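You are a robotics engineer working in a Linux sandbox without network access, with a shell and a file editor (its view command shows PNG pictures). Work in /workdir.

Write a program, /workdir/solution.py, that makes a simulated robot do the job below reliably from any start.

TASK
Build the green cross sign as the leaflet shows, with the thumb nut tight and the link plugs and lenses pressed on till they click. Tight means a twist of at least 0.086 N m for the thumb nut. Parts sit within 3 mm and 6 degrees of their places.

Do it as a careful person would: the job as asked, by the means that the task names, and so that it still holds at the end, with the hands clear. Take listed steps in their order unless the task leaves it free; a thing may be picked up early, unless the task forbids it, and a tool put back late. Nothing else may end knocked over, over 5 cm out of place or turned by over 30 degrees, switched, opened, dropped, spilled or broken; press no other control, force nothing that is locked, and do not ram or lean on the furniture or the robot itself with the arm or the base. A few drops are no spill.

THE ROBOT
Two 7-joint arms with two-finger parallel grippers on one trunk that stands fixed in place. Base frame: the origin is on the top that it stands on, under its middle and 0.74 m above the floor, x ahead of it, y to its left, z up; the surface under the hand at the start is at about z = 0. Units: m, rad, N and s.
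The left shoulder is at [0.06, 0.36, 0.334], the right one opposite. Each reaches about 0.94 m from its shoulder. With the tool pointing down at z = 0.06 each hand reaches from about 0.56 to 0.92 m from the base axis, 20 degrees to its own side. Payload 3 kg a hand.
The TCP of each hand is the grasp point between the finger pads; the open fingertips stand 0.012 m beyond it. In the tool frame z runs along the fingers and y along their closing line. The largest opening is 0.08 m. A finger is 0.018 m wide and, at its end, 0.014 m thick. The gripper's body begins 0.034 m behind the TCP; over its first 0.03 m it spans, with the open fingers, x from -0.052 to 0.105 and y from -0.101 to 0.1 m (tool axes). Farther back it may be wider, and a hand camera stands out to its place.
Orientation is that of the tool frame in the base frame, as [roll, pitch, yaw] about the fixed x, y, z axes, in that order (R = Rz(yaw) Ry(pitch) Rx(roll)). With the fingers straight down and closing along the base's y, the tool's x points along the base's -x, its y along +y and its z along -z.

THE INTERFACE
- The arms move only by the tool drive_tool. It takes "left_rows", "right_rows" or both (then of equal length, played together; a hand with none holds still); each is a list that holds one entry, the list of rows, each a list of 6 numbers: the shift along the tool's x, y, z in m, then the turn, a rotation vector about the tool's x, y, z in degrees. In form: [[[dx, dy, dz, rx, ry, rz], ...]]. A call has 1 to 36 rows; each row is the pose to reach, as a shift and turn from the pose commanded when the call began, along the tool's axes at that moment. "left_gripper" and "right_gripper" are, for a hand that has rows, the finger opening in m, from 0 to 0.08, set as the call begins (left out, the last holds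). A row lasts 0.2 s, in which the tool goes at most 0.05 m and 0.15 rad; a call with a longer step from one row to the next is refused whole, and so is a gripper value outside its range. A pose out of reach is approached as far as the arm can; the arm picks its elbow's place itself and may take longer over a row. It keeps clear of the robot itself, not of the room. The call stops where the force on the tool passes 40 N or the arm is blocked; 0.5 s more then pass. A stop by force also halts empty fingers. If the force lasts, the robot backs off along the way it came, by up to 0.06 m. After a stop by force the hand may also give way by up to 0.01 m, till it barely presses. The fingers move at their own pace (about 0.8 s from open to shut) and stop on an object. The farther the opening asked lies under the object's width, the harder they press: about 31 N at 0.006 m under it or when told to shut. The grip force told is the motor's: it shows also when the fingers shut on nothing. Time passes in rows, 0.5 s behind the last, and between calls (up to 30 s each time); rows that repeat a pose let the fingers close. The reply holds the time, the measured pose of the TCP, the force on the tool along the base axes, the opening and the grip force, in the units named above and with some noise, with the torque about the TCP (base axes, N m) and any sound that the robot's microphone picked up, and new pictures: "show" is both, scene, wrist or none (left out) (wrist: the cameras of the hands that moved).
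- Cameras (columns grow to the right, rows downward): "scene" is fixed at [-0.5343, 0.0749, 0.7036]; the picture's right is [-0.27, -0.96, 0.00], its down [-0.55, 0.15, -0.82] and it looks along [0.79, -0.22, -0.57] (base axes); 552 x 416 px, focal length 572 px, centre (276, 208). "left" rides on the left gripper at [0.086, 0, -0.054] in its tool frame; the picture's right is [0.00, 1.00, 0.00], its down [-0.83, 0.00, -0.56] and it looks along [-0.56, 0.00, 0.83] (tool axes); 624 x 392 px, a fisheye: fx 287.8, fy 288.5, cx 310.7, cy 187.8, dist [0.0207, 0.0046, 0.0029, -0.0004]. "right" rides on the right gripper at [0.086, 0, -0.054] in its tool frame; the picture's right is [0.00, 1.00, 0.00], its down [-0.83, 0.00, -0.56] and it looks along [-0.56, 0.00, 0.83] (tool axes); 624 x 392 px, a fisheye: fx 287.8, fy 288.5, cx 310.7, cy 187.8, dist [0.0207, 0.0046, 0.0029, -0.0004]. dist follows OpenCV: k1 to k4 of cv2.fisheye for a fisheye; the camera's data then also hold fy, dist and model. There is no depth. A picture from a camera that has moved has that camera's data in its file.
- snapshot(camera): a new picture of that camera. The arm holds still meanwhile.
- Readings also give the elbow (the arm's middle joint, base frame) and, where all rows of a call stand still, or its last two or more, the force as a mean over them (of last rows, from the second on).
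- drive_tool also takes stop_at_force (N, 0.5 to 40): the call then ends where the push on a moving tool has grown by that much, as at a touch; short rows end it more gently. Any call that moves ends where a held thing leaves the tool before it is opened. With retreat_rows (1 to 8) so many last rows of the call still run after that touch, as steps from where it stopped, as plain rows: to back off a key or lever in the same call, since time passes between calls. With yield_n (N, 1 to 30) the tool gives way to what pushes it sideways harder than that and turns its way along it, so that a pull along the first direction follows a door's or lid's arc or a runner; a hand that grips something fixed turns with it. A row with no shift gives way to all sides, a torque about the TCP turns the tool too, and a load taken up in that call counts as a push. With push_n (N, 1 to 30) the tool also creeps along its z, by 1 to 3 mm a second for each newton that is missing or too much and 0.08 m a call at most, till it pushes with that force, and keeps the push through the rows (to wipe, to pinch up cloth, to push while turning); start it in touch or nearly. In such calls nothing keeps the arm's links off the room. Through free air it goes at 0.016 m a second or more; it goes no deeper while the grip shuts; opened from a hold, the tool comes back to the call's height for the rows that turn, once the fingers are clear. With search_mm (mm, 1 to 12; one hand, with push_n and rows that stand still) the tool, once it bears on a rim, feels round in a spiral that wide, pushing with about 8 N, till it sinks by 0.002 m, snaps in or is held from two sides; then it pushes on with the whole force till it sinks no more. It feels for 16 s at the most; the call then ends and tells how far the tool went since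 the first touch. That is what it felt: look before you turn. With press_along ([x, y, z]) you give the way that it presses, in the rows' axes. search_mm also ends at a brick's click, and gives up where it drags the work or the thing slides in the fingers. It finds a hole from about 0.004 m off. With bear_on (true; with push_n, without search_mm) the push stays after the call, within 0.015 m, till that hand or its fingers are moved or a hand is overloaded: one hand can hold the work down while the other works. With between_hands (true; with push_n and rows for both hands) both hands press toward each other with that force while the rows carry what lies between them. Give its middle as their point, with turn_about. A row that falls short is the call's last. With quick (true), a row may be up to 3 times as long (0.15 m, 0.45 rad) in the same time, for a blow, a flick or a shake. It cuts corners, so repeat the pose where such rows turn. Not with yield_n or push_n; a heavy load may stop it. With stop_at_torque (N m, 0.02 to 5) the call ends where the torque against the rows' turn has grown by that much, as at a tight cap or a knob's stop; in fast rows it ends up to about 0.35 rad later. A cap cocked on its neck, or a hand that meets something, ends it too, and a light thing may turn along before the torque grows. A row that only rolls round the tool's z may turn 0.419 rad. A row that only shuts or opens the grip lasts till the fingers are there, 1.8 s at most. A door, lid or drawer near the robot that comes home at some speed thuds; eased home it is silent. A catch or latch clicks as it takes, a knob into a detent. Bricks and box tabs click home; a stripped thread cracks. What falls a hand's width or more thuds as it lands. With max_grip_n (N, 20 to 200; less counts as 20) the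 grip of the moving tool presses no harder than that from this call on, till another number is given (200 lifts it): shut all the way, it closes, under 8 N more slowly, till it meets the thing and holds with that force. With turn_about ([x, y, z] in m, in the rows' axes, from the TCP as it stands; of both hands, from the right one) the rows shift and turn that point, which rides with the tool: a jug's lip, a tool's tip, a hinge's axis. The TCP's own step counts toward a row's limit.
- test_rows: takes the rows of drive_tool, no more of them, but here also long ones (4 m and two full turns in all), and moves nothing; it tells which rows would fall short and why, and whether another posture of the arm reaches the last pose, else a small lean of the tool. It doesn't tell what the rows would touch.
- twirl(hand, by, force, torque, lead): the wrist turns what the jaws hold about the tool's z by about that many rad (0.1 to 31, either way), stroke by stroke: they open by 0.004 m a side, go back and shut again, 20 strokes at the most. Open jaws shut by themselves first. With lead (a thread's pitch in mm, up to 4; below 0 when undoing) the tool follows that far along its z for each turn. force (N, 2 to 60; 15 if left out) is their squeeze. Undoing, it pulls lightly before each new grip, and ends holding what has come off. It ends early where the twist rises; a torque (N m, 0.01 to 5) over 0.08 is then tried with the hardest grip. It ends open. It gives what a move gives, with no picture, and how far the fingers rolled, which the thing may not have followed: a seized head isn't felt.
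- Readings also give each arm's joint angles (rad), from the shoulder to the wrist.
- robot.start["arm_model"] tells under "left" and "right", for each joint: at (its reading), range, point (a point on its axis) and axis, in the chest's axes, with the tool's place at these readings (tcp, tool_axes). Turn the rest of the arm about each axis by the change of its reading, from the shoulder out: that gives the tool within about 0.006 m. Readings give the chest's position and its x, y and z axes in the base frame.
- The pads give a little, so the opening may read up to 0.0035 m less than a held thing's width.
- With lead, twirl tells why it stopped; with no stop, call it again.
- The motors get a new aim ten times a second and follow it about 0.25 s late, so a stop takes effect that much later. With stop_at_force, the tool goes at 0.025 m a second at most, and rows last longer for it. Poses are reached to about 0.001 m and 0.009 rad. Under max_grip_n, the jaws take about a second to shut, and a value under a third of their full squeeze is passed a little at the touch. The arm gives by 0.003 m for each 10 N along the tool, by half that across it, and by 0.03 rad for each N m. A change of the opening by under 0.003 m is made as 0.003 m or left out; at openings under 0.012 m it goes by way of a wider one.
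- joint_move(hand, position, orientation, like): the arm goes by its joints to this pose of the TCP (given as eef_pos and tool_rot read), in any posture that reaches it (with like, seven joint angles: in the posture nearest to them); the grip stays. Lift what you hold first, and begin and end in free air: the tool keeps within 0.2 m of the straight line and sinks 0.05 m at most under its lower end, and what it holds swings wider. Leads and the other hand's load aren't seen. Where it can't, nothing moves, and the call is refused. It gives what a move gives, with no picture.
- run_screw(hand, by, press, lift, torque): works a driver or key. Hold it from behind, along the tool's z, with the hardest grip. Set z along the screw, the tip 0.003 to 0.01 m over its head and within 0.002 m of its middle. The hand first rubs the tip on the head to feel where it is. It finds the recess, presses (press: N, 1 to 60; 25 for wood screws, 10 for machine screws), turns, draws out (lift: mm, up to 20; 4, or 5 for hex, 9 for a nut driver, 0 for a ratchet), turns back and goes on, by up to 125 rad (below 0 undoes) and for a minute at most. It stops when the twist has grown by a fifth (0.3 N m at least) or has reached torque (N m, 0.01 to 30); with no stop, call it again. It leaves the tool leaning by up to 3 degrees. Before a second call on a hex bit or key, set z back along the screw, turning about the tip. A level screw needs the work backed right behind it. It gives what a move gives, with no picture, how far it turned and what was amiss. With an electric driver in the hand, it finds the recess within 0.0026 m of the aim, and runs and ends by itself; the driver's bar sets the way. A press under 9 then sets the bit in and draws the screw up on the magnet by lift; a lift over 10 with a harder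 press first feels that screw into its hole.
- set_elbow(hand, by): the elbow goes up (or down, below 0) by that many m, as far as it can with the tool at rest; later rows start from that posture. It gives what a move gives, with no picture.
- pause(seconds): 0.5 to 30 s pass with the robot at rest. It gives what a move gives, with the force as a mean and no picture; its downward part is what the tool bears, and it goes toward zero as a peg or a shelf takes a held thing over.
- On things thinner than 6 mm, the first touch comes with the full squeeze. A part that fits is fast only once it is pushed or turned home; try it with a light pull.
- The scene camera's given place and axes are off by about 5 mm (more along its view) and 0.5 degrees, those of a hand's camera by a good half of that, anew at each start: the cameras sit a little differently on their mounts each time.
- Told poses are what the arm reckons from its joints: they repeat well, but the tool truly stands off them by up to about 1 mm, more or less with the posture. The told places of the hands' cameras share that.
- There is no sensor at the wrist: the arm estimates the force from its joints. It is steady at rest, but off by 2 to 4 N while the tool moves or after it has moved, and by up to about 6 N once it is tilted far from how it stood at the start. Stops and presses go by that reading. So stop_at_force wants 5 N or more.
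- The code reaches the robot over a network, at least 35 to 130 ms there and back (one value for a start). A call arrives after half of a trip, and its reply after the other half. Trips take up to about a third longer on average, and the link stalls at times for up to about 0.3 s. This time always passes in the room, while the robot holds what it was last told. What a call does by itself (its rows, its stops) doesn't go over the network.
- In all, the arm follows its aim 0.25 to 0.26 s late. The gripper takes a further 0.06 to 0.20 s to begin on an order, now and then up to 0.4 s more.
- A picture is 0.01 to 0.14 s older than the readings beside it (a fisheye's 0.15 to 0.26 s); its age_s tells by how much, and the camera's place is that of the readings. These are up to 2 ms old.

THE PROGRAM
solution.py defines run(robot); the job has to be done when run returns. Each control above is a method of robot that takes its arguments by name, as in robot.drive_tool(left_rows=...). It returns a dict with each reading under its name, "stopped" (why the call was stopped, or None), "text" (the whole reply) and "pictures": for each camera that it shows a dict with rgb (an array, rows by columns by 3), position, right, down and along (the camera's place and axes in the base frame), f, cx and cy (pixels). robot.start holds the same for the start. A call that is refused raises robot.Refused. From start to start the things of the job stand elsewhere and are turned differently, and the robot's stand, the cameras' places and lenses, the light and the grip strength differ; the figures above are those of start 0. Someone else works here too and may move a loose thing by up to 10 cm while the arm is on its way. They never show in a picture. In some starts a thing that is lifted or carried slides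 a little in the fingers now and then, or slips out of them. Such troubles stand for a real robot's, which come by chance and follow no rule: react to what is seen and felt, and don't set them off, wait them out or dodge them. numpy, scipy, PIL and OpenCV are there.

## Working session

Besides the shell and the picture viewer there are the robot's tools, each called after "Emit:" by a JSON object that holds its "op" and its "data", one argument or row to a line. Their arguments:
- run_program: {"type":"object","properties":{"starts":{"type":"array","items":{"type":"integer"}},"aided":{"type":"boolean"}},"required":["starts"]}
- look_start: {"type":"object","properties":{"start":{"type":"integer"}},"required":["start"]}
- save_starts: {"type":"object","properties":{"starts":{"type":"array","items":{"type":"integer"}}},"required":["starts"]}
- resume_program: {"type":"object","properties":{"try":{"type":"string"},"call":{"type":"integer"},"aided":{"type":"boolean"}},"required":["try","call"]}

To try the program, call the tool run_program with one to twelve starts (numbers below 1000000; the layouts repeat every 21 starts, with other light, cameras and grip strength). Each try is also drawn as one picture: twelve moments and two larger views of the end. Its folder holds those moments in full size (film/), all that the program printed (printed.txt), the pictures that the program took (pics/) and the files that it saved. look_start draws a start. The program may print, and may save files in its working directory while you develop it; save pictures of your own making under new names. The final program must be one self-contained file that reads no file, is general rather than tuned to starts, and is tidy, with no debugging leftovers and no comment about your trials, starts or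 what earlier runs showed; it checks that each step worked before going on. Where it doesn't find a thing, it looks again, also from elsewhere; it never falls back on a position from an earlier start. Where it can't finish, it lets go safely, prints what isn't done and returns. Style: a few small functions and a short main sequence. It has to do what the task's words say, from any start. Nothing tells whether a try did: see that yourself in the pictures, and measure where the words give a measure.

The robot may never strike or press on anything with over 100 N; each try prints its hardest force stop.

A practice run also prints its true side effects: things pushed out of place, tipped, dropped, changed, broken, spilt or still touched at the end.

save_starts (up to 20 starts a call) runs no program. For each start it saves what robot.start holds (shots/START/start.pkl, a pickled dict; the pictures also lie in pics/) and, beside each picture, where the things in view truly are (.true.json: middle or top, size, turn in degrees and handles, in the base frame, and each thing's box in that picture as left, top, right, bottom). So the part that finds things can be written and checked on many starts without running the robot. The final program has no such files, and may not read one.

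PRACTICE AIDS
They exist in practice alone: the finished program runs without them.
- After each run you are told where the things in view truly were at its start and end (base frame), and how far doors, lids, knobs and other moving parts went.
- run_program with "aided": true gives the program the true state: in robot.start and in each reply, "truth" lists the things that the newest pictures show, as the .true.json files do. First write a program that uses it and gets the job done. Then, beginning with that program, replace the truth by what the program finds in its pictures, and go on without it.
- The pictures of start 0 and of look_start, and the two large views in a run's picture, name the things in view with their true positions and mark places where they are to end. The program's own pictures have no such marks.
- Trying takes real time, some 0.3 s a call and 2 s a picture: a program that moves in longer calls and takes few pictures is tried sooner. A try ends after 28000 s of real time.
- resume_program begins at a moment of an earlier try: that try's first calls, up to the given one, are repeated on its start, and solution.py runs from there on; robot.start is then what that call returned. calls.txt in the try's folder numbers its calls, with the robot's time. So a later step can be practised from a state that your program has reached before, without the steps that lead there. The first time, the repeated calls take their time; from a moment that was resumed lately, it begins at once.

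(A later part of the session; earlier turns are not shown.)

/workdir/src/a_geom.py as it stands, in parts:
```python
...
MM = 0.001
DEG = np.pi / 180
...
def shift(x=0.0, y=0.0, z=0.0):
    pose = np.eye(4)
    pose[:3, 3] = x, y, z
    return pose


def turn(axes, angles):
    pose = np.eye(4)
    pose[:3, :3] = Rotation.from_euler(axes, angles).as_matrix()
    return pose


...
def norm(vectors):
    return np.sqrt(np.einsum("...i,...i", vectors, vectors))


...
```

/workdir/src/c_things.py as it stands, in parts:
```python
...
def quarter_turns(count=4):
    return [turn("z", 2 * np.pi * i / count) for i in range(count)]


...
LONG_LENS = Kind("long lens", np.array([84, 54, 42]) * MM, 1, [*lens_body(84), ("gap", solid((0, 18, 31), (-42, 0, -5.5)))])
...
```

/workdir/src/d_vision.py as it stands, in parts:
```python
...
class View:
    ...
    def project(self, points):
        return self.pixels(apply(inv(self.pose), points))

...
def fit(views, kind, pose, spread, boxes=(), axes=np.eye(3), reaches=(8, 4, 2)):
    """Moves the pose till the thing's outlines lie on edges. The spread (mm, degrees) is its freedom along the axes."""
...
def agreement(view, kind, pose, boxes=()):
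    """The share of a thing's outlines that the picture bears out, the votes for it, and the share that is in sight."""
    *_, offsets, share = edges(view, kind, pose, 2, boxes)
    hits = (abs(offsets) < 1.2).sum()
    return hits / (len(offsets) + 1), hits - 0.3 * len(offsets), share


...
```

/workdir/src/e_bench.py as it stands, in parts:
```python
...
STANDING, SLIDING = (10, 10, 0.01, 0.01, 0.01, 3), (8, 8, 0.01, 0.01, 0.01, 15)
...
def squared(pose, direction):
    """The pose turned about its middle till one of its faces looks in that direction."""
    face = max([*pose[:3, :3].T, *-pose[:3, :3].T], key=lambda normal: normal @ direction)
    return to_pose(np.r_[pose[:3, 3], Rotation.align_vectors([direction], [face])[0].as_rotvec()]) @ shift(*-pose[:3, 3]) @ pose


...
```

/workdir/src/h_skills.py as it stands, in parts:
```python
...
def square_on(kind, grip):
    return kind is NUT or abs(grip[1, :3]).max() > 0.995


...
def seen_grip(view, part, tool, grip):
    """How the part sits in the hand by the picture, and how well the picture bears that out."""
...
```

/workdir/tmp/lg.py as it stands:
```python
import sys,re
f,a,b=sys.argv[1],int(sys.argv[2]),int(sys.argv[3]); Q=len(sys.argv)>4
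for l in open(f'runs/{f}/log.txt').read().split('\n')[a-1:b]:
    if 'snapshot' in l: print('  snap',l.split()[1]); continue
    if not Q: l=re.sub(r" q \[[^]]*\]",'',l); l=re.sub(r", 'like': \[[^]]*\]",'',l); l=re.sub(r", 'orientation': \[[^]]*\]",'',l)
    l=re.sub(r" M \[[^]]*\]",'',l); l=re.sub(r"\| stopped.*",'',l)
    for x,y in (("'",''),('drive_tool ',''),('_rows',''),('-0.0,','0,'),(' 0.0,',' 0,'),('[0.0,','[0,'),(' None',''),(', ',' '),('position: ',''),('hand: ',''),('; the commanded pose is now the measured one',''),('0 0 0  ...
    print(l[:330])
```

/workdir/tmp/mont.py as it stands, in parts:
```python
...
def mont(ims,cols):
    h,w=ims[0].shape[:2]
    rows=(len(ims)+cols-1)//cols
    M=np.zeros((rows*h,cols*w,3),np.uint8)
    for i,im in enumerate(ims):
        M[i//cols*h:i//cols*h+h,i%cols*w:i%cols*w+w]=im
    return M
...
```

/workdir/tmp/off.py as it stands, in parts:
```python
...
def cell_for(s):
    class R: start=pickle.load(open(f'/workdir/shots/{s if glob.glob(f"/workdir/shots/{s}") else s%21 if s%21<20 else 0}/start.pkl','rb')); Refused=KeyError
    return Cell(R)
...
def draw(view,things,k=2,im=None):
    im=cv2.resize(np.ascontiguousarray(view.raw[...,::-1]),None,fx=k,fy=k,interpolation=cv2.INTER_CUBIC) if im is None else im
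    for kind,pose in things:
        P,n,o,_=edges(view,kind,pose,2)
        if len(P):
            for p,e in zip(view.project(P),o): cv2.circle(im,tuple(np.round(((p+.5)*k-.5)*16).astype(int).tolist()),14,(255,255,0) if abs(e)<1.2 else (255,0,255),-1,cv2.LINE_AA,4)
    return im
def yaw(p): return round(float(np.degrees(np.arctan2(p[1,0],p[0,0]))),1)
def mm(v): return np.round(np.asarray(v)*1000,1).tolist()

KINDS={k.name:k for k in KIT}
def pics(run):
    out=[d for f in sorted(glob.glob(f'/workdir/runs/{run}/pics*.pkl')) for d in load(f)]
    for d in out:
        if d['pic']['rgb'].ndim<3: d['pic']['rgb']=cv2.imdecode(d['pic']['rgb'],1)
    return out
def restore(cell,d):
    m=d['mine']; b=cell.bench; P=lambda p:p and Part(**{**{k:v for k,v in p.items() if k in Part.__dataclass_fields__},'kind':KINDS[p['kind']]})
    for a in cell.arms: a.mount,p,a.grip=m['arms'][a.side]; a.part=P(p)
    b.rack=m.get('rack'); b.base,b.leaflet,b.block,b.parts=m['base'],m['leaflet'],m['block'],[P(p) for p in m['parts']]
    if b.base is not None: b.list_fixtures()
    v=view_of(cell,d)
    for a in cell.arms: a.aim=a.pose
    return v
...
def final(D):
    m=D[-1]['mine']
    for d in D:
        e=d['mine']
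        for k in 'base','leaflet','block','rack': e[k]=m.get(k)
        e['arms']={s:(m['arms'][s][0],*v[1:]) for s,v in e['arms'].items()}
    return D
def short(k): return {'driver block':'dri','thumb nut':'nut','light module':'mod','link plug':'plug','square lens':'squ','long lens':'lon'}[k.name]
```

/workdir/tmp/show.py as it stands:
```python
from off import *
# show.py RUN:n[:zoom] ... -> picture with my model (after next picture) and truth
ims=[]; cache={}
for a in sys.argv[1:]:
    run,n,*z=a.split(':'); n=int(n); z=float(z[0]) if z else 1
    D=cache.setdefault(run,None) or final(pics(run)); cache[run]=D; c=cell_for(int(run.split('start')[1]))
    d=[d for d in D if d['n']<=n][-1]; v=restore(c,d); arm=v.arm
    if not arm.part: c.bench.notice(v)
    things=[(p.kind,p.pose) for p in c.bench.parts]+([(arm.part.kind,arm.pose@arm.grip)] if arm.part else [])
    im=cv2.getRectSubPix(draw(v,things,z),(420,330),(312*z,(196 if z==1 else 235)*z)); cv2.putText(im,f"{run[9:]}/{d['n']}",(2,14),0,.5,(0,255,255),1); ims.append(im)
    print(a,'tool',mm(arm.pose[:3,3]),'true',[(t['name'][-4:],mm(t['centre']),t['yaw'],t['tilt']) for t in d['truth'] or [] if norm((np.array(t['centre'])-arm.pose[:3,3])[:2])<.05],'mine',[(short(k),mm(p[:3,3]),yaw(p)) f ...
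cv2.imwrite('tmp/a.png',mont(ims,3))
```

```bash
cd /workdir && python3 tmp/sm.py 031_start56; python3 tmp/lg.py 031_start56 638 652; python3 tmp/lg.py 031_start56 1155 1168
```

```text
== start56: 73:dri short22 
  90!!there is less room round nut than it seemed L L 460:pressed 0.28 True 
  477!!plug is not where it was 492:found [ 43 -71   6] [ 0. -1. -0.]  0.73 509:grip plug [-0.3 0 -1.1 0 0 0] [0.12 0] 516:grip plug [-3.0 0 2.9 0 0 0] [0.14 0] L 
  528!!plug is not where it was 544:found [ 236 -169   18] [ 0. -1.  0.]  0.84 
  620!!plug is not where it was 635:found [309  -6   6] [ 0. -1.  0.]  0.79 
  651!!fingers met something on their way to plug 667:found [309  -6   6] [-0. -1.  0.]  0.73 
  679!!fingers met something on their way to plug 697:found [309  -6   6] [ 0. -1.  0.]  0.76 
  710!!fingers met something on their way to plug 730:found [309  -6   6] [-0. -1.  0.]  0.72 
  745!!fingers met something on their way to plug 760:found [309  -6   6] [ 0. -1.  0.]  0.78 L 913:lon short28 915:lon searched [5.6 5.6 -23.7 0 -0.3 -0.2] 
  919!!lon did not go into its seat 926:lon short29 928:lon searched [9.1 5.1 -24.8 0.2 -0.7 -1.4] 
  932!!lon did not go into its seat L 
  943!!lon did not sit in hand as it seemed to 958:found [206 -21  21] [-0.  0.  1.]  0.78 L 1051:grip lon [-5.8 0 2.6 0 0.1 0.1] [0.93 0] 
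  1076!!a lon slipped 1103:found [ 234 -392   21] [0. 0. 1.]  0.76 L 1159:lon short4 1162<the force on the tool passed its limit at 40 N (the readings> 1189:grip lon [7.9 9.0 2.2 5.8 -3.8 -15.1] [1.0 0] L | refs 8 snaps 9
# 554 1019.1 joint_move {right [0.488 -0.538 0.395]} -> [0.4884 -0.5388 0.3949] F [-0.6 -0.9 -0.2] w 0.043 0.1  
# 555 1021.1 joint_move {right [0.36 -0.63 0.55]} -> [0.36 -0.6305 0.5499] F [-0.1 -1.4 -0.4] w 0.043 0.1  
# 556 1022.8 {left: [still 1] left_gripper: 0.024} -> [0.4499 0.3695 0.5806] F [-1.5 1.3 0.4] w 0.024 0.0  
# 557 1025.2 joint_move {left [0.485 0.173 0.43]} -> [0.4852 0.1736 0.4306] F [0.6 -0.4 0.5] w 0.024 0.1  cpu0.2
# 558 1027.3 joint_move {left [0.369 -0.011 0.269]} -> [0.3694 -0.0103 0.2701] F [-0.1 0 0.2] w 0.024 0.1  
# 559 1028.9 joint_move {left [0.304 -0.008 0.071]} -> [0.3052 -0.0076 0.0714] F [-0.1 0.9 0.6] w 0.024 0.1  
# 560 1029.7 {left: [still 1]} -> [0.3051 -0.0076 0.0715] F [-0.2 0.7 0.5] w 0.024 0.1  
  snap 561
>> seen link plug [0.2 0 -0.3 0 -0.2 0.0] 0.6615 32.1051
# 562 1032.0 {left: [-0.0002 -0.0003 0.0299 0.0696 0.0011 -0.1896 6] stop_at_force: 7} -> [0.3068 0.0023 0.0431] F [-1.0 -0.3 1.0] w 0.024 0.2  cpu0.4
# 563 1034.2 {left: [-0.0092 0 0.0254 0 0 0 7] stop_at_force: 7} -> [0.3062 0.0028 0.0201] F [-1.1 -0.6 0.7] w 0.024 0.1 stopped in row 7 (left hand): the force on the tool changed by as much as was asked; the commanded pose now lies on the rows line as far along as the tool got stopped in row 7 (left hand): the force on the too
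# 564 1035.2 {left: [0.0078 -0.0001 -0.0214 0 0 0 2]} -> [0.306 0.0028 0.0421] F [-0.7 -0.9 -0.8] w 0.024 0.0  
# 565 1036.4 {left: [-0.0007 -0.0002 -0.0303 -0.1205 -0.054 -0.234 3]} -> [0.304 -0.0084 0.0708] F [-0.2 -0.4 -1.9] w 0.024 0.0  
>> SETBACK the fingers met something on their way to the link plug
# 566 1039.4 joint_move {left [0.266 -0.006 0.17]} -> [0.2667 -0.0058 0.1704] F [-1.6 -0.6 -1.4] w 0.024 0.1  cpu0.2
  snap 1005
>> grip long lens [-0.1 0 0.1 0 0.2 -0.0] [0.81 0.0]
# 1006 1788.7 {left: [0.0001 0 0.0299 0.0063 -0.167 0.0101 6] stop_at_force: 7} -> [0.408 -0.2234 0.1101] F [0.7 0.2 -1.5] w 0.0533 35.8  cpu0.1
# 1007 1795.0 {left: [0.0005 0.0002 0.057 0 0 0 29] stop_at_force: 7} -> [0.4079 -0.2233 0.0571] F [-0.7 0.3 -1.3] w 0.0533 36.0 stopped in row 29 (left hand): the force on the tool changed by as much as was asked; the commanded pose now lies on the rows line as far along as the tool got stopped in row 29 (left hand): the force 
>> short 0.0038
# 1008 1812.2 {left: [still 3] push_n: 12 search_mm: 3} -> [0.4082 -0.2234 0.0567] F [-1.2 5.2 8.0] w 0.0533 35.6 the left tool went since the first touch: [0.0002 0 -0.0001] 
>> searched [0.3 0.3 -3.4 -0.3 -0.2 0.0]
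# 1009 1815.8 {left: [0.0003 0 0.028 0 0 0 35] stop_at_force: 30} -> [0.408 -0.2227 0.0551] F [0.1 -2.7 -1.4] w 0.0533 35.7 stopped in row 15 (left hand): the force on the tool passed its limit at 40 N (the readings are from after the stop) heard: snap | stops so far: 1 the hardest at 40 N 
>> home [-0.3 0 1.8 -0.2 0.1 0.0]
# 1010 1817.3 {left: [still 1] left_gripper: 0.06} -> [0.408 -0.2227 0.055] F [0.6 -2.2 -1.4] w 0.0605 0.1 stops so far: 1 the hardest at 40 N 
# 1011 1818.7 {left: [-0.0005 0 -0.0552 0 0 0 4]} -> [0.4076 -0.2231 0.1097] F [1.0 0 -1.5] w 0.0605 0.0 stops so far: 1 the hardest at 40 N 
# 1012 1819.9 {left: [0.0003 0.0001 -0.03 0.1949 0.0518 0.0385 3]} -> [0.4086 -0.2232 0.1397] F [-0.6 0 -1.6] w 0.0605 0.1 stops so far: 1 the hardest at 40 N 
# 1013 1820.7 {left: [still 1]} -> [0.4086 -0.2234 0.1398] F [-0.6 0 -1.6] w 0.0605 0.1 stops so far: 1 the hardest at 40 N 
  snap 1014
```

Emit:
{"op": "save_starts", "data": {
  "starts": [56]
}}

```text
shots/56: start.pkl, pics/000_scene.true.json, pics/000_right.true.json, pics/000_left.true.json
```

```bash
cd /workdir && for r in "675 678" "706 709" "741 744" "765 778"; do python3 tmp/lg.py 031_start56 $r | cut -c1-170; done; OMP_NUM_THREADS=1 python3 tmp/show.py 031_start56:561:2 031_start56:790:1.2 031_start56:796:1.2; python3 tmp/lg.py 031_start56 890 913 | cut -c1-150
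```

```text
# 587 1073.7 {left: [0.0007 0 0.03 0 0.0001 0.7176 7] stop_at_force: 7} -> [0.307 0.0044 0.0406] F [-0.3 -0.2 0.3] w 0.024 0.0  cpu0.3
# 588 1075.5 {left: [0 0 0.027 0 0 0 7] stop_at_force: 7} -> [0.3068 0.0041 0.0245] F [-0.9 -0.8 0.7] w 0.024 0.1 stopped in row 6 (left hand): the force on the tool chan
# 589 1076.5 {left: [0 0.0001 -0.016 0 0 0 2]} -> [0.3066 0.005 0.0398] F [0.1 0.5 -0.8] w 0.024 0.1  
# 590 1077.7 {left: [-0.0001 -0.0003 -0.03 0.206 -0.1143 -0.1239 3]} -> [0.3067 0.0043 0.07] F [0 0.7 0.5] w 0.024 0.2  
# 615 1119.1 {left: [0.0001 -0.0002 0.03 0 0 0.0665 7] stop_at_force: 7} -> [0.3061 0.0029 0.0407] F [-0.6 -0.6 1.7] w 0.024 0.1  cpu0.3
# 616 1120.9 {left: [0 0 0.027 0 0 0 7] stop_at_force: 7} -> [0.3066 0.003 0.0244] F [-1.2 0.7 0.2] w 0.024 0.9 stopped in row 6 (left hand): the force on the tool change
# 617 1121.9 {left: [0 0 -0.0161 0 0 0 2]} -> [0.3061 0.0031 0.0406] F [-0.7 0.8 -1.4] w 0.024 0.0  
# 618 1123.1 {left: [-0.0001 0.0002 -0.03 -0.0232 0.1147 0.117 3]} -> [0.3057 0.0035 0.0702] F [0.6 0.1 -0.9] w 0.024 0.1  
# 647 1174.5 {right: [0.0001 -0.0004 0.03 0.0021 0.0032 -0.2739 7] stop_at_force: 7} -> [0.3072 0.0027 0.0404] F [-0.4 -0.6 1.0] w 0.024 0.1  cpu0.3
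# 648 1176.3 {right: [0 0 0.027 0 0 0 7] stop_at_force: 7} -> [0.3078 0.0028 0.0243] F [-0.9 -0.8 1.6] w 0.024 0.0 stopped in row 6 (right hand): the force on the tool ch
# 649 1177.3 {right: [0 -0.0001 -0.0162 0 0 0 2]} -> [0.3074 0.0024 0.04] F [-0.4 -1.0 0.4] w 0.024 0.1  
# 650 1178.5 {right: [0.0002 0.0013 -0.03 -0.2058 -0.0004 -0.2012 3]} -> [0.3054 0.0025 0.0704] F [-0.3 -1.4 0.6] w 0.024 0.1  
>> seen link plug [-0.6 0 -0.1 0 -0.1 -0.0] 0.6818 27.6143
# 669 1207.9 {right: [0.0006 -0.0001 0.03 0 0 -0.1427 7] stop_at_force: 7} -> [0.3061 0.0041 0.0403] F [-1.0 -1.6 1.7] w 0.024 0.1  cpu0.3
# 670 1209.9 {right: [0 0 0.027 0 0 0 7] stop_at_force: 7} -> [0.3061 0.0041 0.0137] F [-0.2 -0.8 2.5] w 0.024 0.1  
# 671 1210.9 {right: [still 1] right_gripper: 0.0} -> [0.306 0.004 0.0135] F [-0.2 -1.0 2.4] w 0.018 36.4  
# 672 1211.7 {right: [still 1]} -> [0.306 0.004 0.0135] F [-0.2 -1.0 2.3] w 0.018 35.7  
  snap 673
# 674 1212.8 {right: [0 0 -0.027 0 0 0 2]} -> [0.3066 0.0042 0.0401] F [-1.0 -1.0 0.9] w 0.018 36.2  
# 675 1214.0 {right: [0 0 -0.03 0 0 0 3]} -> [0.3056 0.0036 0.0709] F [0.7 -0.4 0.7] w 0.018 36.2  
# 676 1214.8 {right: [still 1]} -> [0.3057 0.0036 0.0706] F [0.2 -0.4 0.8] w 0.018 35.9  
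  snap 677
>> grip link plug [0 0 0.1 0 0 -0.0] [0.68 0.0]
# 678 1217.2 joint_move {right [0.361 -0.039 0.083]} -> [0.3613 -0.0391 0.0834] F [-1.0 -1.0 0.9] w 0.018 36.3  cpu1.0
# 679 1218.0 {right: [still 1]} -> [0.3612 -0.0389 0.0833] F [-1.1 -0.8 0.9] w 0.018 35.7  
  snap 680
031_start56:561:2 tool [305.1, -7.6, 71.5] true [('plug', [305.0, -5.0, 6.0], 79.0, 90)] mine [('plug', [309.0, -5.8, 6.0], -100.7)]
031_start56:790:1.2 tool [514.6, -269.3, 35.9] true [('lens', [515.0, -269.0, 21.0], 36.0, 0)] mine [('lon', [514.9, -269.1, 21.2], -143.6)]
031_start56:796:1.2 tool [408.4, -123.2, 139.9] true [('dule', [407.0, -122.0, 28.0], 45.0, 0), ('lens', [408.0, -123.0, 125.0], -135.0, 0), ('plug', [378.0, -152.0, 36.0], 45.0, 1)] mine [('mod', [408.1, -123.0, 28.0], 44.9), ('plug', [378.7, -152.3, 40.0], 44.9), ('lon', [408.1, -123.5, 124.9], 45.3)]
# 777 1369.6 {left: [still 1] left_gripper: 0.068} -> [0.4497 0.3702 0.5796] F [-0.1 0.3 -0.1] w 0.0682 0.1  
# 778 1371.3 joint_move {left [0.596 0.152 0.489]} -> [0.596 0.1512 0.4882] F [-0.4 2.5 1.5] w 0.0682 0.0  cpu0.2
# 779 1373.0 joint_move {left [0.623 -0.071 0.334]} -> [0.6231 -0.0712 0.3336] F [-0.9 0.2 0.4] w 0.0682 0.1  
# 780 1375.4 joint_move {left [0.515 -0.269 0.123]} -> [0.5153 -0.2679 0.1238] F [0.2 0.8 0.1] w 0.0682 0.0  
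# 781 1376.9 {left: [still 1]} -> [0.5145 -0.2692 0.1235] F [0.8 0.8 0.1] w 0.0682 0.1  
  snap 782
>> seen long lens [0.1 0.4 0 0 0 -0.2] 0.8218 38.1
# 783 1379.2 {left: [0.0001 -0.0004 0.03 -0.0008 0.0001 0.2418 7] stop_at_force: 7} -> [0.5146 -0.2692 0.0924] F [-0.5 0.2 0.2] w 0.0682 0.0  cpu0.2
# 784 1382.8 {left: [0 0 0.057 0 0 0 15] stop_at_force: 7} -> [0.5146 -0.2693 0.0357] F [0.1 0.9 0.3] w 0.0682 0.0  
# 785 1384.4 {left: [still 1] left_gripper: 0.0} -> [0.5146 -0.2694 0.0359] F [0.3 0.7 0.5] w 0.0533 36.4  
# 786 1385.2 {left: [still 1]} -> [0.5146 -0.2693 0.0359] F [0.4 0.7 0.3] w 0.0533 35.6  
  snap 787
# 788 1386.7 {left: [0 0 -0.057 0 0 0 4]} -> [0.5144 -0.2692 0.0935] F [-0.5 -0.4 -1.1] w 0.0533 36.4  
# 789 1387.9 {left: [0 0 -0.03 0 0 0 3]} -> [0.5149 -0.2689 0.1226] F [-1.1 -1.4 -1.4] w 0.0533 36.0  
# 790 1388.7 {left: [still 1]} -> [0.5151 -0.2693 0.123] F [-0.7 -0.9 -1.4] w 0.0533 36.1  
  snap 791
>> grip long lens [-0.1 0 0.3 0 -0.2 -0.0] [0.69 0.0]
# 792 1393.9 joint_move {left [0.408 -0.123 0.14]} -> [0.4083 -0.1234 0.1401] F [1.6 0.7 -0.2] w 0.0533 36.1  cpu0.3
# 793 1394.7 {left: [still 1]} -> [0.4084 -0.1232 0.1399] F [1.7 0.8 0.0] w 0.0533 35.9  
  snap 794
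>> grip long lens [-0.3 0 0 0 0.5 -0.0] [0.77 0.0]
# 795 1396.9 {left: [0.0003 0 0.03 0.0159 -0.4743 0.0017 7] stop_at_force: 7} -> [0.4083 -0.1224 0.1101] F [0.1 0.3 0.2] w 0.0533 35.9  cpu0.1
# 796 1401.1 {left: [0.0003 0 0.057 0 0 0 29] stop_at_force: 7} -> [0.4086 -0.1232 0.0806] F [-1.1 0.9 1.3] w 0.0533 35.7 stopped in row 18 (left hand
>> short 0.0276
```

View /workdir/tmp/a.png

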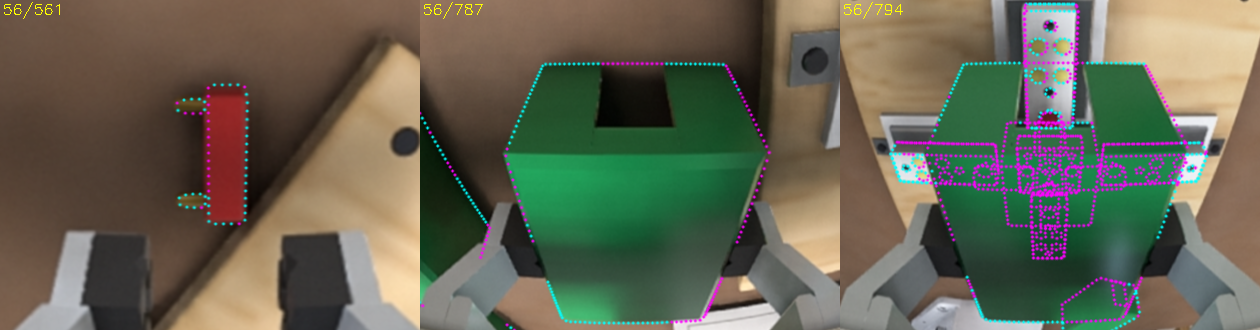

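```bash
cd /workdir && cat > tmp/x.py <<'E'
from off import *
def note(*a): pass
run='031_start56'; D=final(pics(run)); last=None
for d in D:
    if d['n']>800: break
    for p in d['mine']['parts']:
        if p['kind']=='long lens' and norm(p['pose'][:2,3]-[.515,-.269])<.03:
            s=(mm(p['pose'][:2,3]),yaw(p['pose']),round(p['lead'],1),round(p['match'],2),round(p['seen_from'],2))
            if s!=last: print('before',d['n'],s)
            last=s
c=cell_for(56); d=[d for d in D if d['n']<=791][-1]; v=restore(c,d); arm=v.arm
for end in quarter_turns(2):
    pose=fit([v],LONG_LENS,arm.pose@arm.grip@end,(0.6, 0.3, 0.8, 0.1, 2, 0.1),axes=arm.pose[:3,:3],reaches=(16,8,4,2)); print(agreement(v,LONG_LENS,pose))
E
OMP_NUM_THREADS=1 python3 tmp/x.py
```

```text
before 54 ([514.6, -269.0], 36.7, np.float64(3.1), np.float64(0.42), np.float64(0.48))
before 234 ([514.8, -268.8], -143.3, np.float64(51.4), np.float64(0.61), np.float64(0.2))
before 757 ([514.8, -268.8], -143.3, np.float64(44.9), np.float64(0.61), np.float64(0.2))
before 782 ([514.8, -268.8], -143.3, np.float64(44.9), np.float64(0.61), 0.6)
(np.float64(0.6909090909090909), np.float64(64.80000000000001), np.float64(0.9010989010989011))
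(np.float64(0.7219730941704036), np.float64(94.4), np.float64(0.9010989010989011))
```

```bash
cd /workdir && cat > tmp/x.py <<'E'
from off import *
def note(*a): pass
run='031_start56'; D=final(pics(run)); last=None
c=cell_for(56); d=[d for d in D if d['n']<234][-1]; v=restore(c,d); arm=v.arm
P=shift(.5148,-.2688,.021)@turn('z',36.5*DEG); ims=[]
boxes = c.bench.fixtures + [part.boxes[0] for part in c.bench.parts if part.fitted]
for end in quarter_turns(2):
    pose=fit([v],LONG_LENS,P@end,SLIDING,boxes,reaches=(5,2)); print(d['n'],agreement(v,LONG_LENS,pose,boxes))
    ims.append(cv2.getRectSubPix(draw(v,[(LONG_LENS,pose)],2.5),(600,500),tuple((v.project(P[None,:3,3])[0]*2.5).tolist())))
cv2.imwrite('tmp/a.png',mont(ims,2))
E
OMP_NUM_THREADS=1 python3 tmp/x.py
```

```text
229 (np.float64(0.5135135135135135), np.float64(39.800000000000004), np.float64(1.0))
229 (np.float64(0.5666666666666667), np.float64(40.300000000000004), np.float64(1.0))
```

View /workdir/tmp/a.png

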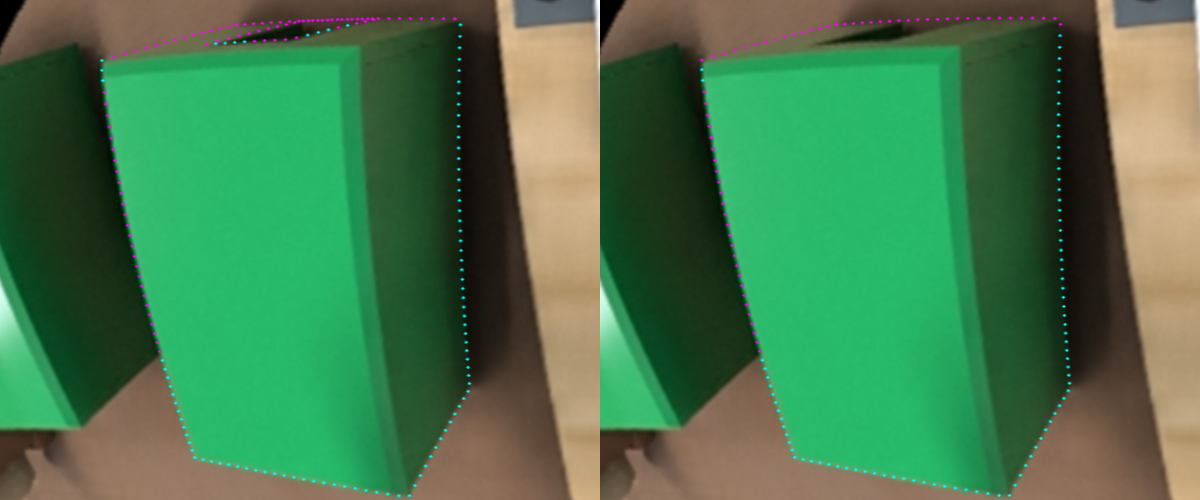

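```bash
cd /workdir && ls runs | tr '\n' ' '; cat > tmp/x.py <<'E'
from off import *
def note(*a): pass
out=[]
for run in sorted(r.split('/')[-1] for r in glob.glob('runs/02[6-9]_*')+glob.glob('runs/03*_*')):
    try: D=final(pics(run))
    except Exception: continue
    c=cell_for(int(run.split('start')[1]))
    for d in D:
        h=d['mine']['arms'][d['cam']][1]
        if not(h and h['kind']=='long lens' and 'check_grip' in d['tag']): continue
        v=restore(c,d); arm=v.arm
        T=[t for t in d['truth'] or [] if t['name']=='long lens' and norm(np.array(t['centre'])-arm.pose[:3,3])<.05]
        if not T: continue
        g,m=seen_grip(v,arm.part,arm.pose,arm.grip); P=arm.pose@g
        a=[agreement(v,LONG_LENS,P@e)[1] for e in quarter_turns(2)]
        ok=np.cos((yaw(P)-T[0]['yaw'])*DEG)>0
        out.append((run,d['n'],T[0]['tilt'],ok,round((a[0]-a[1])*(1 if ok else -1),1),round(m,2),round(g[0,0],2),round(g[2,0],2)))
print(len(out),np.percentile([o[4] for o in out],[0,1,5,25,50,75,100]))
for o in out:
    if o[4]<8 or not o[3]: print(*o)
E
OMP_NUM_THREADS=1 timeout 570 python3 tmp/x.py
```

```text
002_start1 003_start0 004_start7 005_start7 006_start7 007_start3 007_start7 007_start8 008_start18 008_start5 009_start18 009_start5 010_start18 010_start5 011_start1 011_start10 011_start12 011_start15 011_start16 011_start18 011_start2 012_start0 013_start0 014_start0 015_start0 015_start1 015_start10 016_start2 016_start21 016_start22 016_start26 016_start3 016_start7 017_start11 017_start4 017_start6 017_start8 017_start9 018_start10 018_start11 018_start12 018_start13 018_start14 018_start15 018_start17 018_start18 018_start4 018_start6 018_start8 018_start9 019_start14 020_start13 021_start10 021_start11 021_start12 021_start14 021_start17 021_start18 021_start6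 021_start8 022_start10 023_start10 023_start11 023_start12 023_start14 023_start4 023_start6 023_start8 023_start9 024_start10 025_start10 025_start11 025_start17 025_start18 025_start19 025_start3 025_start8 025_start9 026_start0 026_start1 026_start10 026_start11 026_start13 026_start2 026_start5 026_start7 027_start15 027_start16 027_start25 027_start27 027_start33 027_start35 027_start39 027_start40 028_start33 029_start33 030_start42 030_start43 030_start44 030_start45 030_start46 030_start47 030_start48 030_start49 030_start50 030_start51 031_start52 031_start53 031_start54 031_start55 031_start56 031_start57 031_start58 031_start59 031_start60 031_start61 383 [-18.  -14.1   0.   16.2  17.4  18.3  33.5]
026_start1 712 0 True 0.0 0.98 -0.82 -0.52
026_start1 717 1 True 0.0 0.87 -0.82 -0.52
026_start10 763 0 True 0.0 0.98 -0.94 -0.34
026_start10 768 0 True 0.0 0.98 -0.94 -0.34
026_start10 826 0 True 2.3 0.73 -0.85 -0.53
026_start10 832 0 True -8.4 0.66 -0.84 -0.54
026_start2 719 0 True -0.1 0.76 -1.0 -0.01
026_start2 767 0 True 0.0 0.93 0.74 0.67
026_start2 772 0 True 0.0 0.97 0.74 0.67
026_start5 747 0 True 0.0 0.97 0.75 0.66
026_start5 752 0 True 0.0 0.97 0.75 0.66
027_start15 692 0 True 0.0 0.99 0.94 0.34
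027_start15 697 0 True 0.0 0.99 0.94 0.34
027_start33 639 0 True 0.0 0.96 -0.74 -0.67
027_start33 643 0 True 0.0 0.96 -0.74 -0.67
027_start39 1048 0 True 0.0 0.86 0.86 0.5
027_start39 1150 0 True 0.0 0.99 -0.94 -0.33
027_start39 1155 1 True 0.0 0.98 -0.94 -0.34
030_start43 681 0 True 0.0 0.96 -0.82 -0.52
030_start43 686 0 True 0.0 0.84 -0.82 -0.52
030_start44 792 0 True 0.0 0.95 -0.86 -0.51
030_start44 796 1 True 0.0 0.88 -0.86 -0.51
030_start46 704 0 True 0.0 0.99 0.64 0.76
030_start46 709 14 True 0.0 0.98 0.63 0.77
030_start47 830 0 True 0.0 0.86 0.74 0.68
030_start47 835 1 True 0.0 0.82 0.74 0.67
030_start48 691 90 False -14.1 0.76 0.9 -0.43
030_start48 695 90 False -14.1 0.75 0.9 -0.43
030_start48 714 90 True 5.0 0.75 0.43 0.9
030_start48 719 6 True 5.0 0.73 0.43 0.91
030_start48 799 0 True -5.2 0.73 -0.94 0.34
030_start48 803 0 True -7.2 0.82 -0.94 0.34
030_start49 784 159 True -18.0 0.46 -0.9 0.44
030_start49 789 90 True -3.7 0.52 -0.9 0.43
030_start49 809 90 True 0.0 0.69 0.42 0.91
030_start49 813 6 True 5.0 0.73 0.42 0.91
030_start49 860 0 True 0.0 0.88 -0.93 -0.33
030_start49 865 0 True 0.0 0.88 -0.92 -0.33
030_start50 768 0 True 0.0 0.93 -0.92 -0.33
030_start50 772 1 True 0.0 0.88 -0.92 -0.33
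030_start51 822 0 False -15.2 0.53 1.0 -0.0
030_start51 827 2 False -8.5 0.57 1.0 0.0
031_start52 803 0 True 0.0 0.99 -0.94 -0.34
031_start52 808 0 True 0.0 0.98 -0.94 -0.34
031_start52 865 0 True 0.0 0.84 -0.84 -0.54
031_start52 870 0 True 1.9 0.79 -0.84 -0.54
031_start54 648 0 True -2.2 0.75 -1.0 -0.01
031_start54 651 1 True -5.6 0.78 -1.0 -0.01
031_start54 710 0 True -1.9 0.78 -1.0 -0.02
031_start54 715 1 True -1.9 0.69 -1.0 -0.02
031_start54 739 0 True 0.0 0.85 -0.75 -0.66
031_start54 744 0 True 0.0 0.89 -0.75 -0.66
031_start56 791 0 False 22.6 0.69 1.0 0.0
031_start56 794 0 False 10.6 0.77 1.0 -0.0
031_start56 803 4 False 15.4 0.77 1.0 0.06
031_start56 812 3 False 9.3 0.88 0.99 0.11
031_start56 977 0 True 0.0 0.86 0.85 0.53
031_start56 981 0 True 0.0 0.87 0.85 0.53
031_start56 1033 0 True 0.0 1.0 -0.95 -0.31
031_start56 1036 0 True 0.0 0.96 -0.94 -0.32
031_start58 686 0 True 0.0 0.99 0.58 0.82
031_start58 691 14 True 0.0 0.96 0.56 0.83
031_start60 879 0 True 0.0 0.91 -0.94 -0.33
031_start60 884 0 True 0.0 0.97 -0.94 -0.34
031_start60 952 0 True -14.2 0.72 -0.94 0.34
031_start60 957 1 True -6.6 0.74 -0.96 0.29
031_start60 1013 0 True 0.0 0.77 0.86 0.51
031_start60 1025 1 True 0.0 0.77 0.86 0.51
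```

```bash
cd /workdir && OMP_NUM_THREADS=1 python3 tmp/show.py 026_start10:832:1.2 030_start48:803:1.2 031_start54:651:1.2 031_start60:952:1.2 030_start51:822:1.2 026_start2:719:1.2 | cut -c1-250
```

```text
026_start10:832:1.2 tool [284.1, 57.5, 91.4] true [('lens', [284.0, 56.0, 73.0], 45.0, 0)] mine [('lon', [282.4, 55.9, 74.1], 45.1)]
030_start48:803:1.2 tool [149.4, -89.6, 123.7] true [('lens', [150.0, -87.0, 106.0], 90.0, 0)] mine [('lon', [149.4, -87.5, 106.3], 90.1)]
031_start54:651:1.2 tool [409.6, -121.7, 139.4] true [('dule', [407.0, -123.0, 28.0], 45.0, 0), ('lens', [410.0, -121.0, 122.0], 45.0, 1), ('plug', [378.0, -152.0, 36.0], 45.0, 0)] mine [('mod', [408.3, -122.8, 28.0], 45.1), ('plug', [379.0, -152.2, 
031_start60:952:1.2 tool [471.1, -548.1, 123.4] true [('lens', [437.0, -547.0, 106.0], 179.0, 0)] mine [('lon', [437.5, -548.2, 105.7], -179.9)]
030_start51:822:1.2 tool [533.4, -359.2, 122.2] true [('lens', [515.0, -389.0, 107.0], 55.0, 0)] mine [('lon', [516.8, -386.1, 107.1], 55.6)]
026_start2:719:1.2 tool [579.3, -304.8, 121.8] true [('lens', [581.0, -306.0, 107.0], 59.0, 0)] mine [('lon', [580.5, -305.7, 106.6], 58.8)]
```

View /workdir/tmp/a.png

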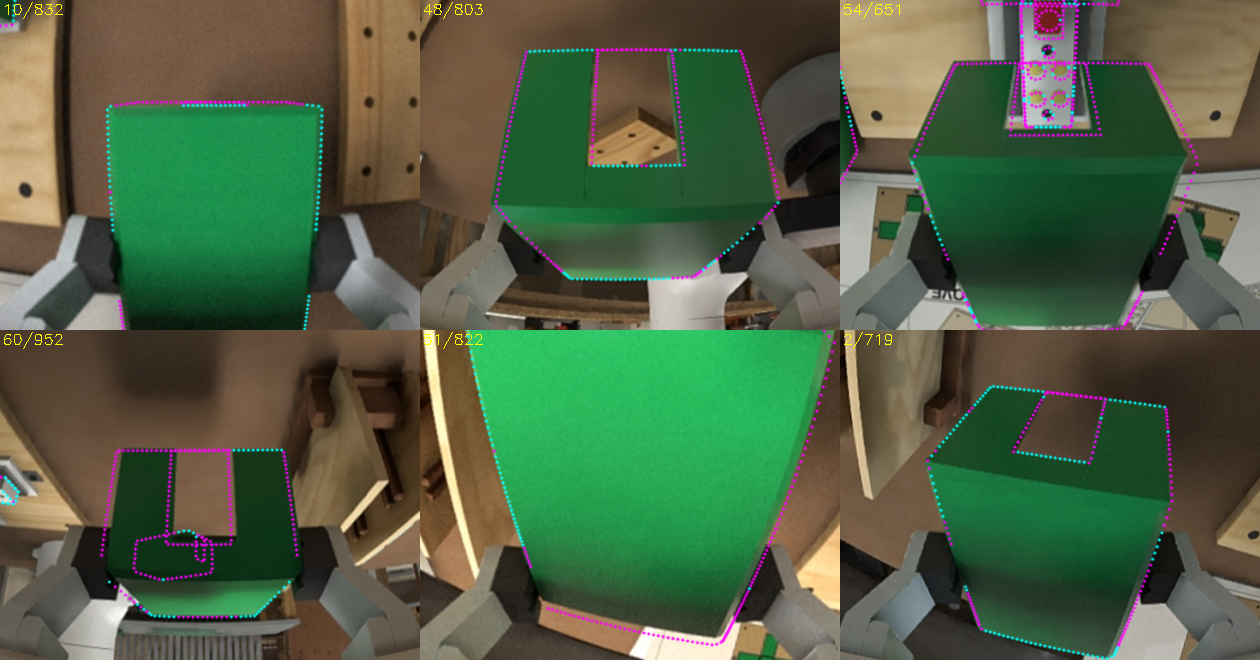

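```bash
cd /workdir && cat > tmp/x.py <<'E'
from off import *
def note(*a): pass
out=[]; W={}
for run in sorted(r.split('/')[-1] for r in glob.glob('runs/02[5-9]_*')+glob.glob('runs/03*_*')):
    try: D=final(pics(run))
    except Exception: continue
    c=cell_for(int(run.split('start')[1]))
    for d in D:
        _,h,g0=d['mine']['arms'][d['cam']]
        if not(h and 'check_grip' in d['tag']): continue
        k=KINDS[h['kind']]; w=d['state'][d['cam']+'_width']-k.size[abs(g0[1,:3]).argmax()]
        if square_on(k,g0) and abs(g0[1,3])<1.5*MM and -2.2*MM<w<.5*MM: W.setdefault(k.name,[]).append(w); continue
        v=restore(c,d); arm=v.arm
        g,m=seen_grip(v,arm.part,arm.pose,arm.grip)
        sq=squared(g0,(0,1,0)); sq[1,3]=0; g2,m2=seen_grip(v,arm.part,arm.pose,sq)
        ang=lambda g: round(np.degrees(np.arccos(min(1,abs(g[1,:3]).max()))))
        print(run,d['n'],short(k),'w',mm(w),'in',ang(g0),mm(g0[1,3]),'out',ang(g),round(m,2),'sq',round(m2,2))
for k,w in W.items(): print(k,len(w),mm(np.percentile(w,[0,50,100])))
E
OMP_NUM_THREADS=1 timeout 570 python3 tmp/x.py
```

```text
025_start10 116 nut w -2.2 in 30 0.0 out 30 0.54 sq 0.49
025_start10 123 nut w -2.2 in 30 0.0 out 30 0.35 sq 0.35
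025_start17 429 plug w -0.1 in 0 4.5 out 0 0.12 sq 0.71
025_start17 434 plug w -0.1 in 0 4.5 out 0 0.14 sq 0.66
025_start3 498 plug w 7.9 in 0 -4.5 out 0 0.77 sq 0.22
025_start3 501 plug w 7.9 in 0 -4.5 out 0 0.78 sq 0.22
025_start3 823 lon w 1.5 in 26 11.7 out 11 0.73 sq 0.22
025_start3 828 lon w 1.4 in 11 11.7 out 11 0.64 sq 0.24
025_start8 356 plug w 0.0 in 11 0.0 out 12 0.89 sq 0.26
025_start8 359 plug w 0.0 in 12 0.0 out 12 0.85 sq 0.31
025_start8 525 plug w 8.2 in 11 -1.4 out 11 0.78 sq 0.33
025_start8 529 plug w 8.2 in 11 -1.4 out 10 0.79 sq 0.27
025_start9 236 mod w -0.6 in 22 8.4 out 17 0.41 sq 0.36
025_start9 516 plug w 0.1 in 0 4.5 out 0 0.16 sq 0.62
025_start9 522 plug w 0.1 in 0 4.5 out 0 0.17 sq 0.59
025_start9 951 lon w 3.0 in 14 2.2 out 14 0.71 sq 0.45
025_start9 956 lon w 1.7 in 14 2.2 out 11 0.57 sq 0.46
026_start0 760 lon w 2.5 in 26 -2.5 out 14 0.91 sq 0.12
026_start0 764 lon w 2.5 in 14 -2.5 out 14 0.78 sq 0.17
026_start1 517 plug w 7.9 in 0 -4.4 out 0 0.81 sq 0.23
026_start1 525 plug w 7.9 in 0 -4.4 out 0 0.61 sq 0.25
026_start1 712 lon w 2.6 in 22 10.1 out 13 0.98 sq 0.24
026_start1 717 lon w 2.6 in 13 10.1 out 13 0.87 sq 0.25
026_start10 530 plug w 8.0 in 0 4.4 out 0 0.72 sq 0.26
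026_start10 534 plug w 8.0 in 0 4.4 out 0 0.54 sq 0.25
026_start10 618 plug w 8.0 in 0 -4.5 out 0 0.63 sq 0.23
026_start10 622 plug w 8.0 in 0 -4.5 out 0 0.58 sq 0.31
026_start10 888 lon w 2.6 in 14 -2.2 out 14 0.87 sq 0.35
026_start10 892 lon w 2.5 in 14 -2.2 out 14 0.82 sq 0.23
026_start13 454 plug w 8.0 in 0 4.4 out 0 0.67 sq 0.24
026_start13 458 plug w 8.0 in 0 4.4 out 0 0.54 sq 0.26
026_start13 815 lon w 2.5 in 26 -2.5 out 15 0.98 sq 0.36
026_start13 821 lon w 2.5 in 15 -2.5 out 14 0.91 sq 0.32
026_start2 244 mod w 2.4 in 11 -0.0 out 12 0.65 sq 0.23
026_start2 247 mod w 2.4 in 12 -0.0 out 11 0.93 sq 0.26
026_start2 719 lon w 2.4 in 14 2.2 out 14 0.76 sq 0.31
026_start2 722 lon w 2.4 in 14 2.2 out 14 0.7 sq 0.23
026_start7 294 plug w 0.2 in 11 0.0 out 10 0.85 sq 0.29
026_start7 298 plug w 0.2 in 10 0.0 out 11 0.84 sq 0.24
026_start7 542 plug w 0.2 in 22 -0.5 out 21 0.91 sq 0.21
026_start7 546 plug w 0.2 in 21 -0.5 out 23 0.92 sq 0.16
027_start15 539 mod w 3.3 in 22 0.0 out 22 1.0 sq 0.14
027_start15 717 lon w 2.6 in 14 2.2 out 14 0.65 sq 0.39
027_start15 721 lon w 2.6 in 14 2.2 out 14 0.77 sq 0.39
027_start16 322 mod w -0.8 in 11 -0.0 out 1 0.93 sq 0.91
027_start25 871 plug w 8.0 in 0 -4.5 out 0 0.59 sq 0.2
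027_start25 875 plug w 8.0 in 0 -4.5 out 0 0.65 sq 0.21
027_start27 773 plug w 0.1 in 0 4.5 out 0 0.12 sq 0.69
027_start27 780 plug w 0.1 in 0 4.5 out 0 0.19 sq 0.67
027_start40 336 nut w -2.2 in 0 -0.0 out 0 0.66 sq 0.63
030_start42 764 lon w 3.0 in 26 7.7 out 12 0.9 sq 0.22
030_start42 769 lon w 3.0 in 12 7.7 out 12 0.93 sq 0.17
030_start43 681 lon w 2.8 in 22 10.2 out 13 0.96 sq 0.29
030_start43 686 lon w 2.8 in 13 10.2 out 13 0.84 sq 0.26
030_start44 276 mod w 2.2 in 11 -0.0 out 11 0.83 sq 0.24
030_start44 281 mod w 2.2 in 11 -0.0 out 11 0.82 sq 0.18
030_start45 538 plug w -0.1 in 0 -4.5 out 0 0.15 sq 0.6
030_start45 543 plug w -0.1 in 0 -4.5 out 0 0.18 sq 0.73
030_start45 788 lon w 2.3 in 26 -1.5 out 14 0.87 sq 0.33
030_start45 793 lon w 2.3 in 14 -1.5 out 14 0.94 sq 0.31
030_start46 69 dri w -0.7 in 11 0.0 out 1 0.79 sq 0.74
030_start46 448 plug w 8.1 in 0 -4.5 out 0 0.5 sq 0.13
030_start46 452 plug w 8.1 in 0 -4.5 out 0 0.8 sq 0.21
030_start46 704 lon w 0.7 in 22 -10.2 out 7 0.99 sq 0.23
030_start46 709 lon w 0.7 in 7 -10.2 out 7 0.98 sq 0.2
030_start49 436 plug w 0.2 in 11 0.0 out 9 0.77 sq 0.27
030_start49 440 plug w 0.2 in 10 0.0 out 9 0.85 sq 0.27
030_start49 513 plug w 0.4 in 22 -0.5 out 23 0.93 sq 0.2
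030_start49 517 plug w 0.4 in 23 -0.5 out 24 0.89 sq 0.22
030_start49 860 lon w 2.9 in 11 5.8 out 11 0.88 sq 0.24
030_start49 865 lon w 2.9 in 11 5.8 out 11 0.88 sq 0.29
030_start50 362 plug w 0.4 in 11 0.0 out 10 0.82 sq 0.32
030_start50 366 plug w 0.4 in 10 0.0 out 10 0.78 sq 0.36
030_start50 543 plug w 8.2 in 11 -1.5 out 9 0.74 sq 0.29
030_start50 547 plug w 8.2 in 9 -1.5 out 9 0.89 sq 0.38
030_start50 768 lon w 3.0 in 11 5.7 out 11 0.93 sq 0.28
030_start50 772 lon w 3.0 in 11 5.7 out 11 0.88 sq 0.31
030_start51 234 mod w -0.5 in 22 8.5 out 6 0.45 sq 0.44
030_start51 238 mod w -0.5 in 16 8.5 out 16 0.52 sq 0.52
030_start51 822 lon w 2.4 in 14 2.2 out 12 0.53 sq 0.44
030_start51 827 lon w 2.4 in 12 2.2 out 14 0.57 sq 0.5
031_start52 656 plug w 7.9 in 0 -4.5 out 0 0.53 sq 0.33
031_start52 661 plug w 7.9 in 0 -4.5 out 0 0.68 sq 0.25
031_start52 926 lon w 2.6 in 14 -2.2 out 14 0.86 sq 0.37
031_start52 931 lon w 2.5 in 14 -2.2 out 14 0.8 sq 0.34
031_start54 249 mod w 2.4 in 11 0.0 out 12 0.71 sq 0.23
031_start54 253 mod w 2.4 in 12 0.0 out 11 0.79 sq 0.22
031_start55 476 plug w 7.8 in 0 4.5 out 0 0.61 sq 0.21
031_start55 480 plug w 7.8 in 0 4.5 out 0 0.54 sq 0.21
031_start55 637 plug w 0.1 in 11 0.0 out 11 0.86 sq 0.36
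031_start55 641 plug w 0.1 in 11 0.0 out 13 0.84 sq 0.3
031_start55 1019 lon w 2.2 in 26 -2.5 out 14 0.98 sq 0.36
031_start55 1024 lon w 2.2 in 14 -2.5 out 14 0.94 sq 0.35
031_start56 324 plug w 8.0 in 0 -4.5 out 0 0.77 sq 0.23
031_start56 332 plug w 8.0 in 0 -4.5 out 0 0.82 sq 0.21
031_start56 439 plug w 0.3 in 0 4.5 out 0 0.12 sq 0.67
031_start56 445 plug w 0.1 in 0 4.5 out 0 0.14 sq 0.82
031_start56 677 plug w 8.0 in 0 4.5 out 0 0.68 sq 0.27
031_start56 680 plug w 8.0 in 0 4.5 out 0 0.67 sq 0.29
031_start56 1033 lon w 2.4 in 26 12.3 out 14 1.0 sq 0.39
031_start56 1036 lon w 2.4 in 14 12.3 out 14 0.96 sq 0.4
031_start57 267 mod w -0.5 in 22 -8.4 out 1 0.69 sq 0.5
driver block 114 [-1.1, -0.8, 0.0]
thumb nut 123 [-2.0, -1.0, -0.6]
light module 513 [-1.2, -0.7, 0.1]
link plug 657 [-1.2, -0.9, 0.3]
square lens 119 [-0.9, -0.5, -0.3]
long lens 429 [-1.1, -0.5, 0.2]
```

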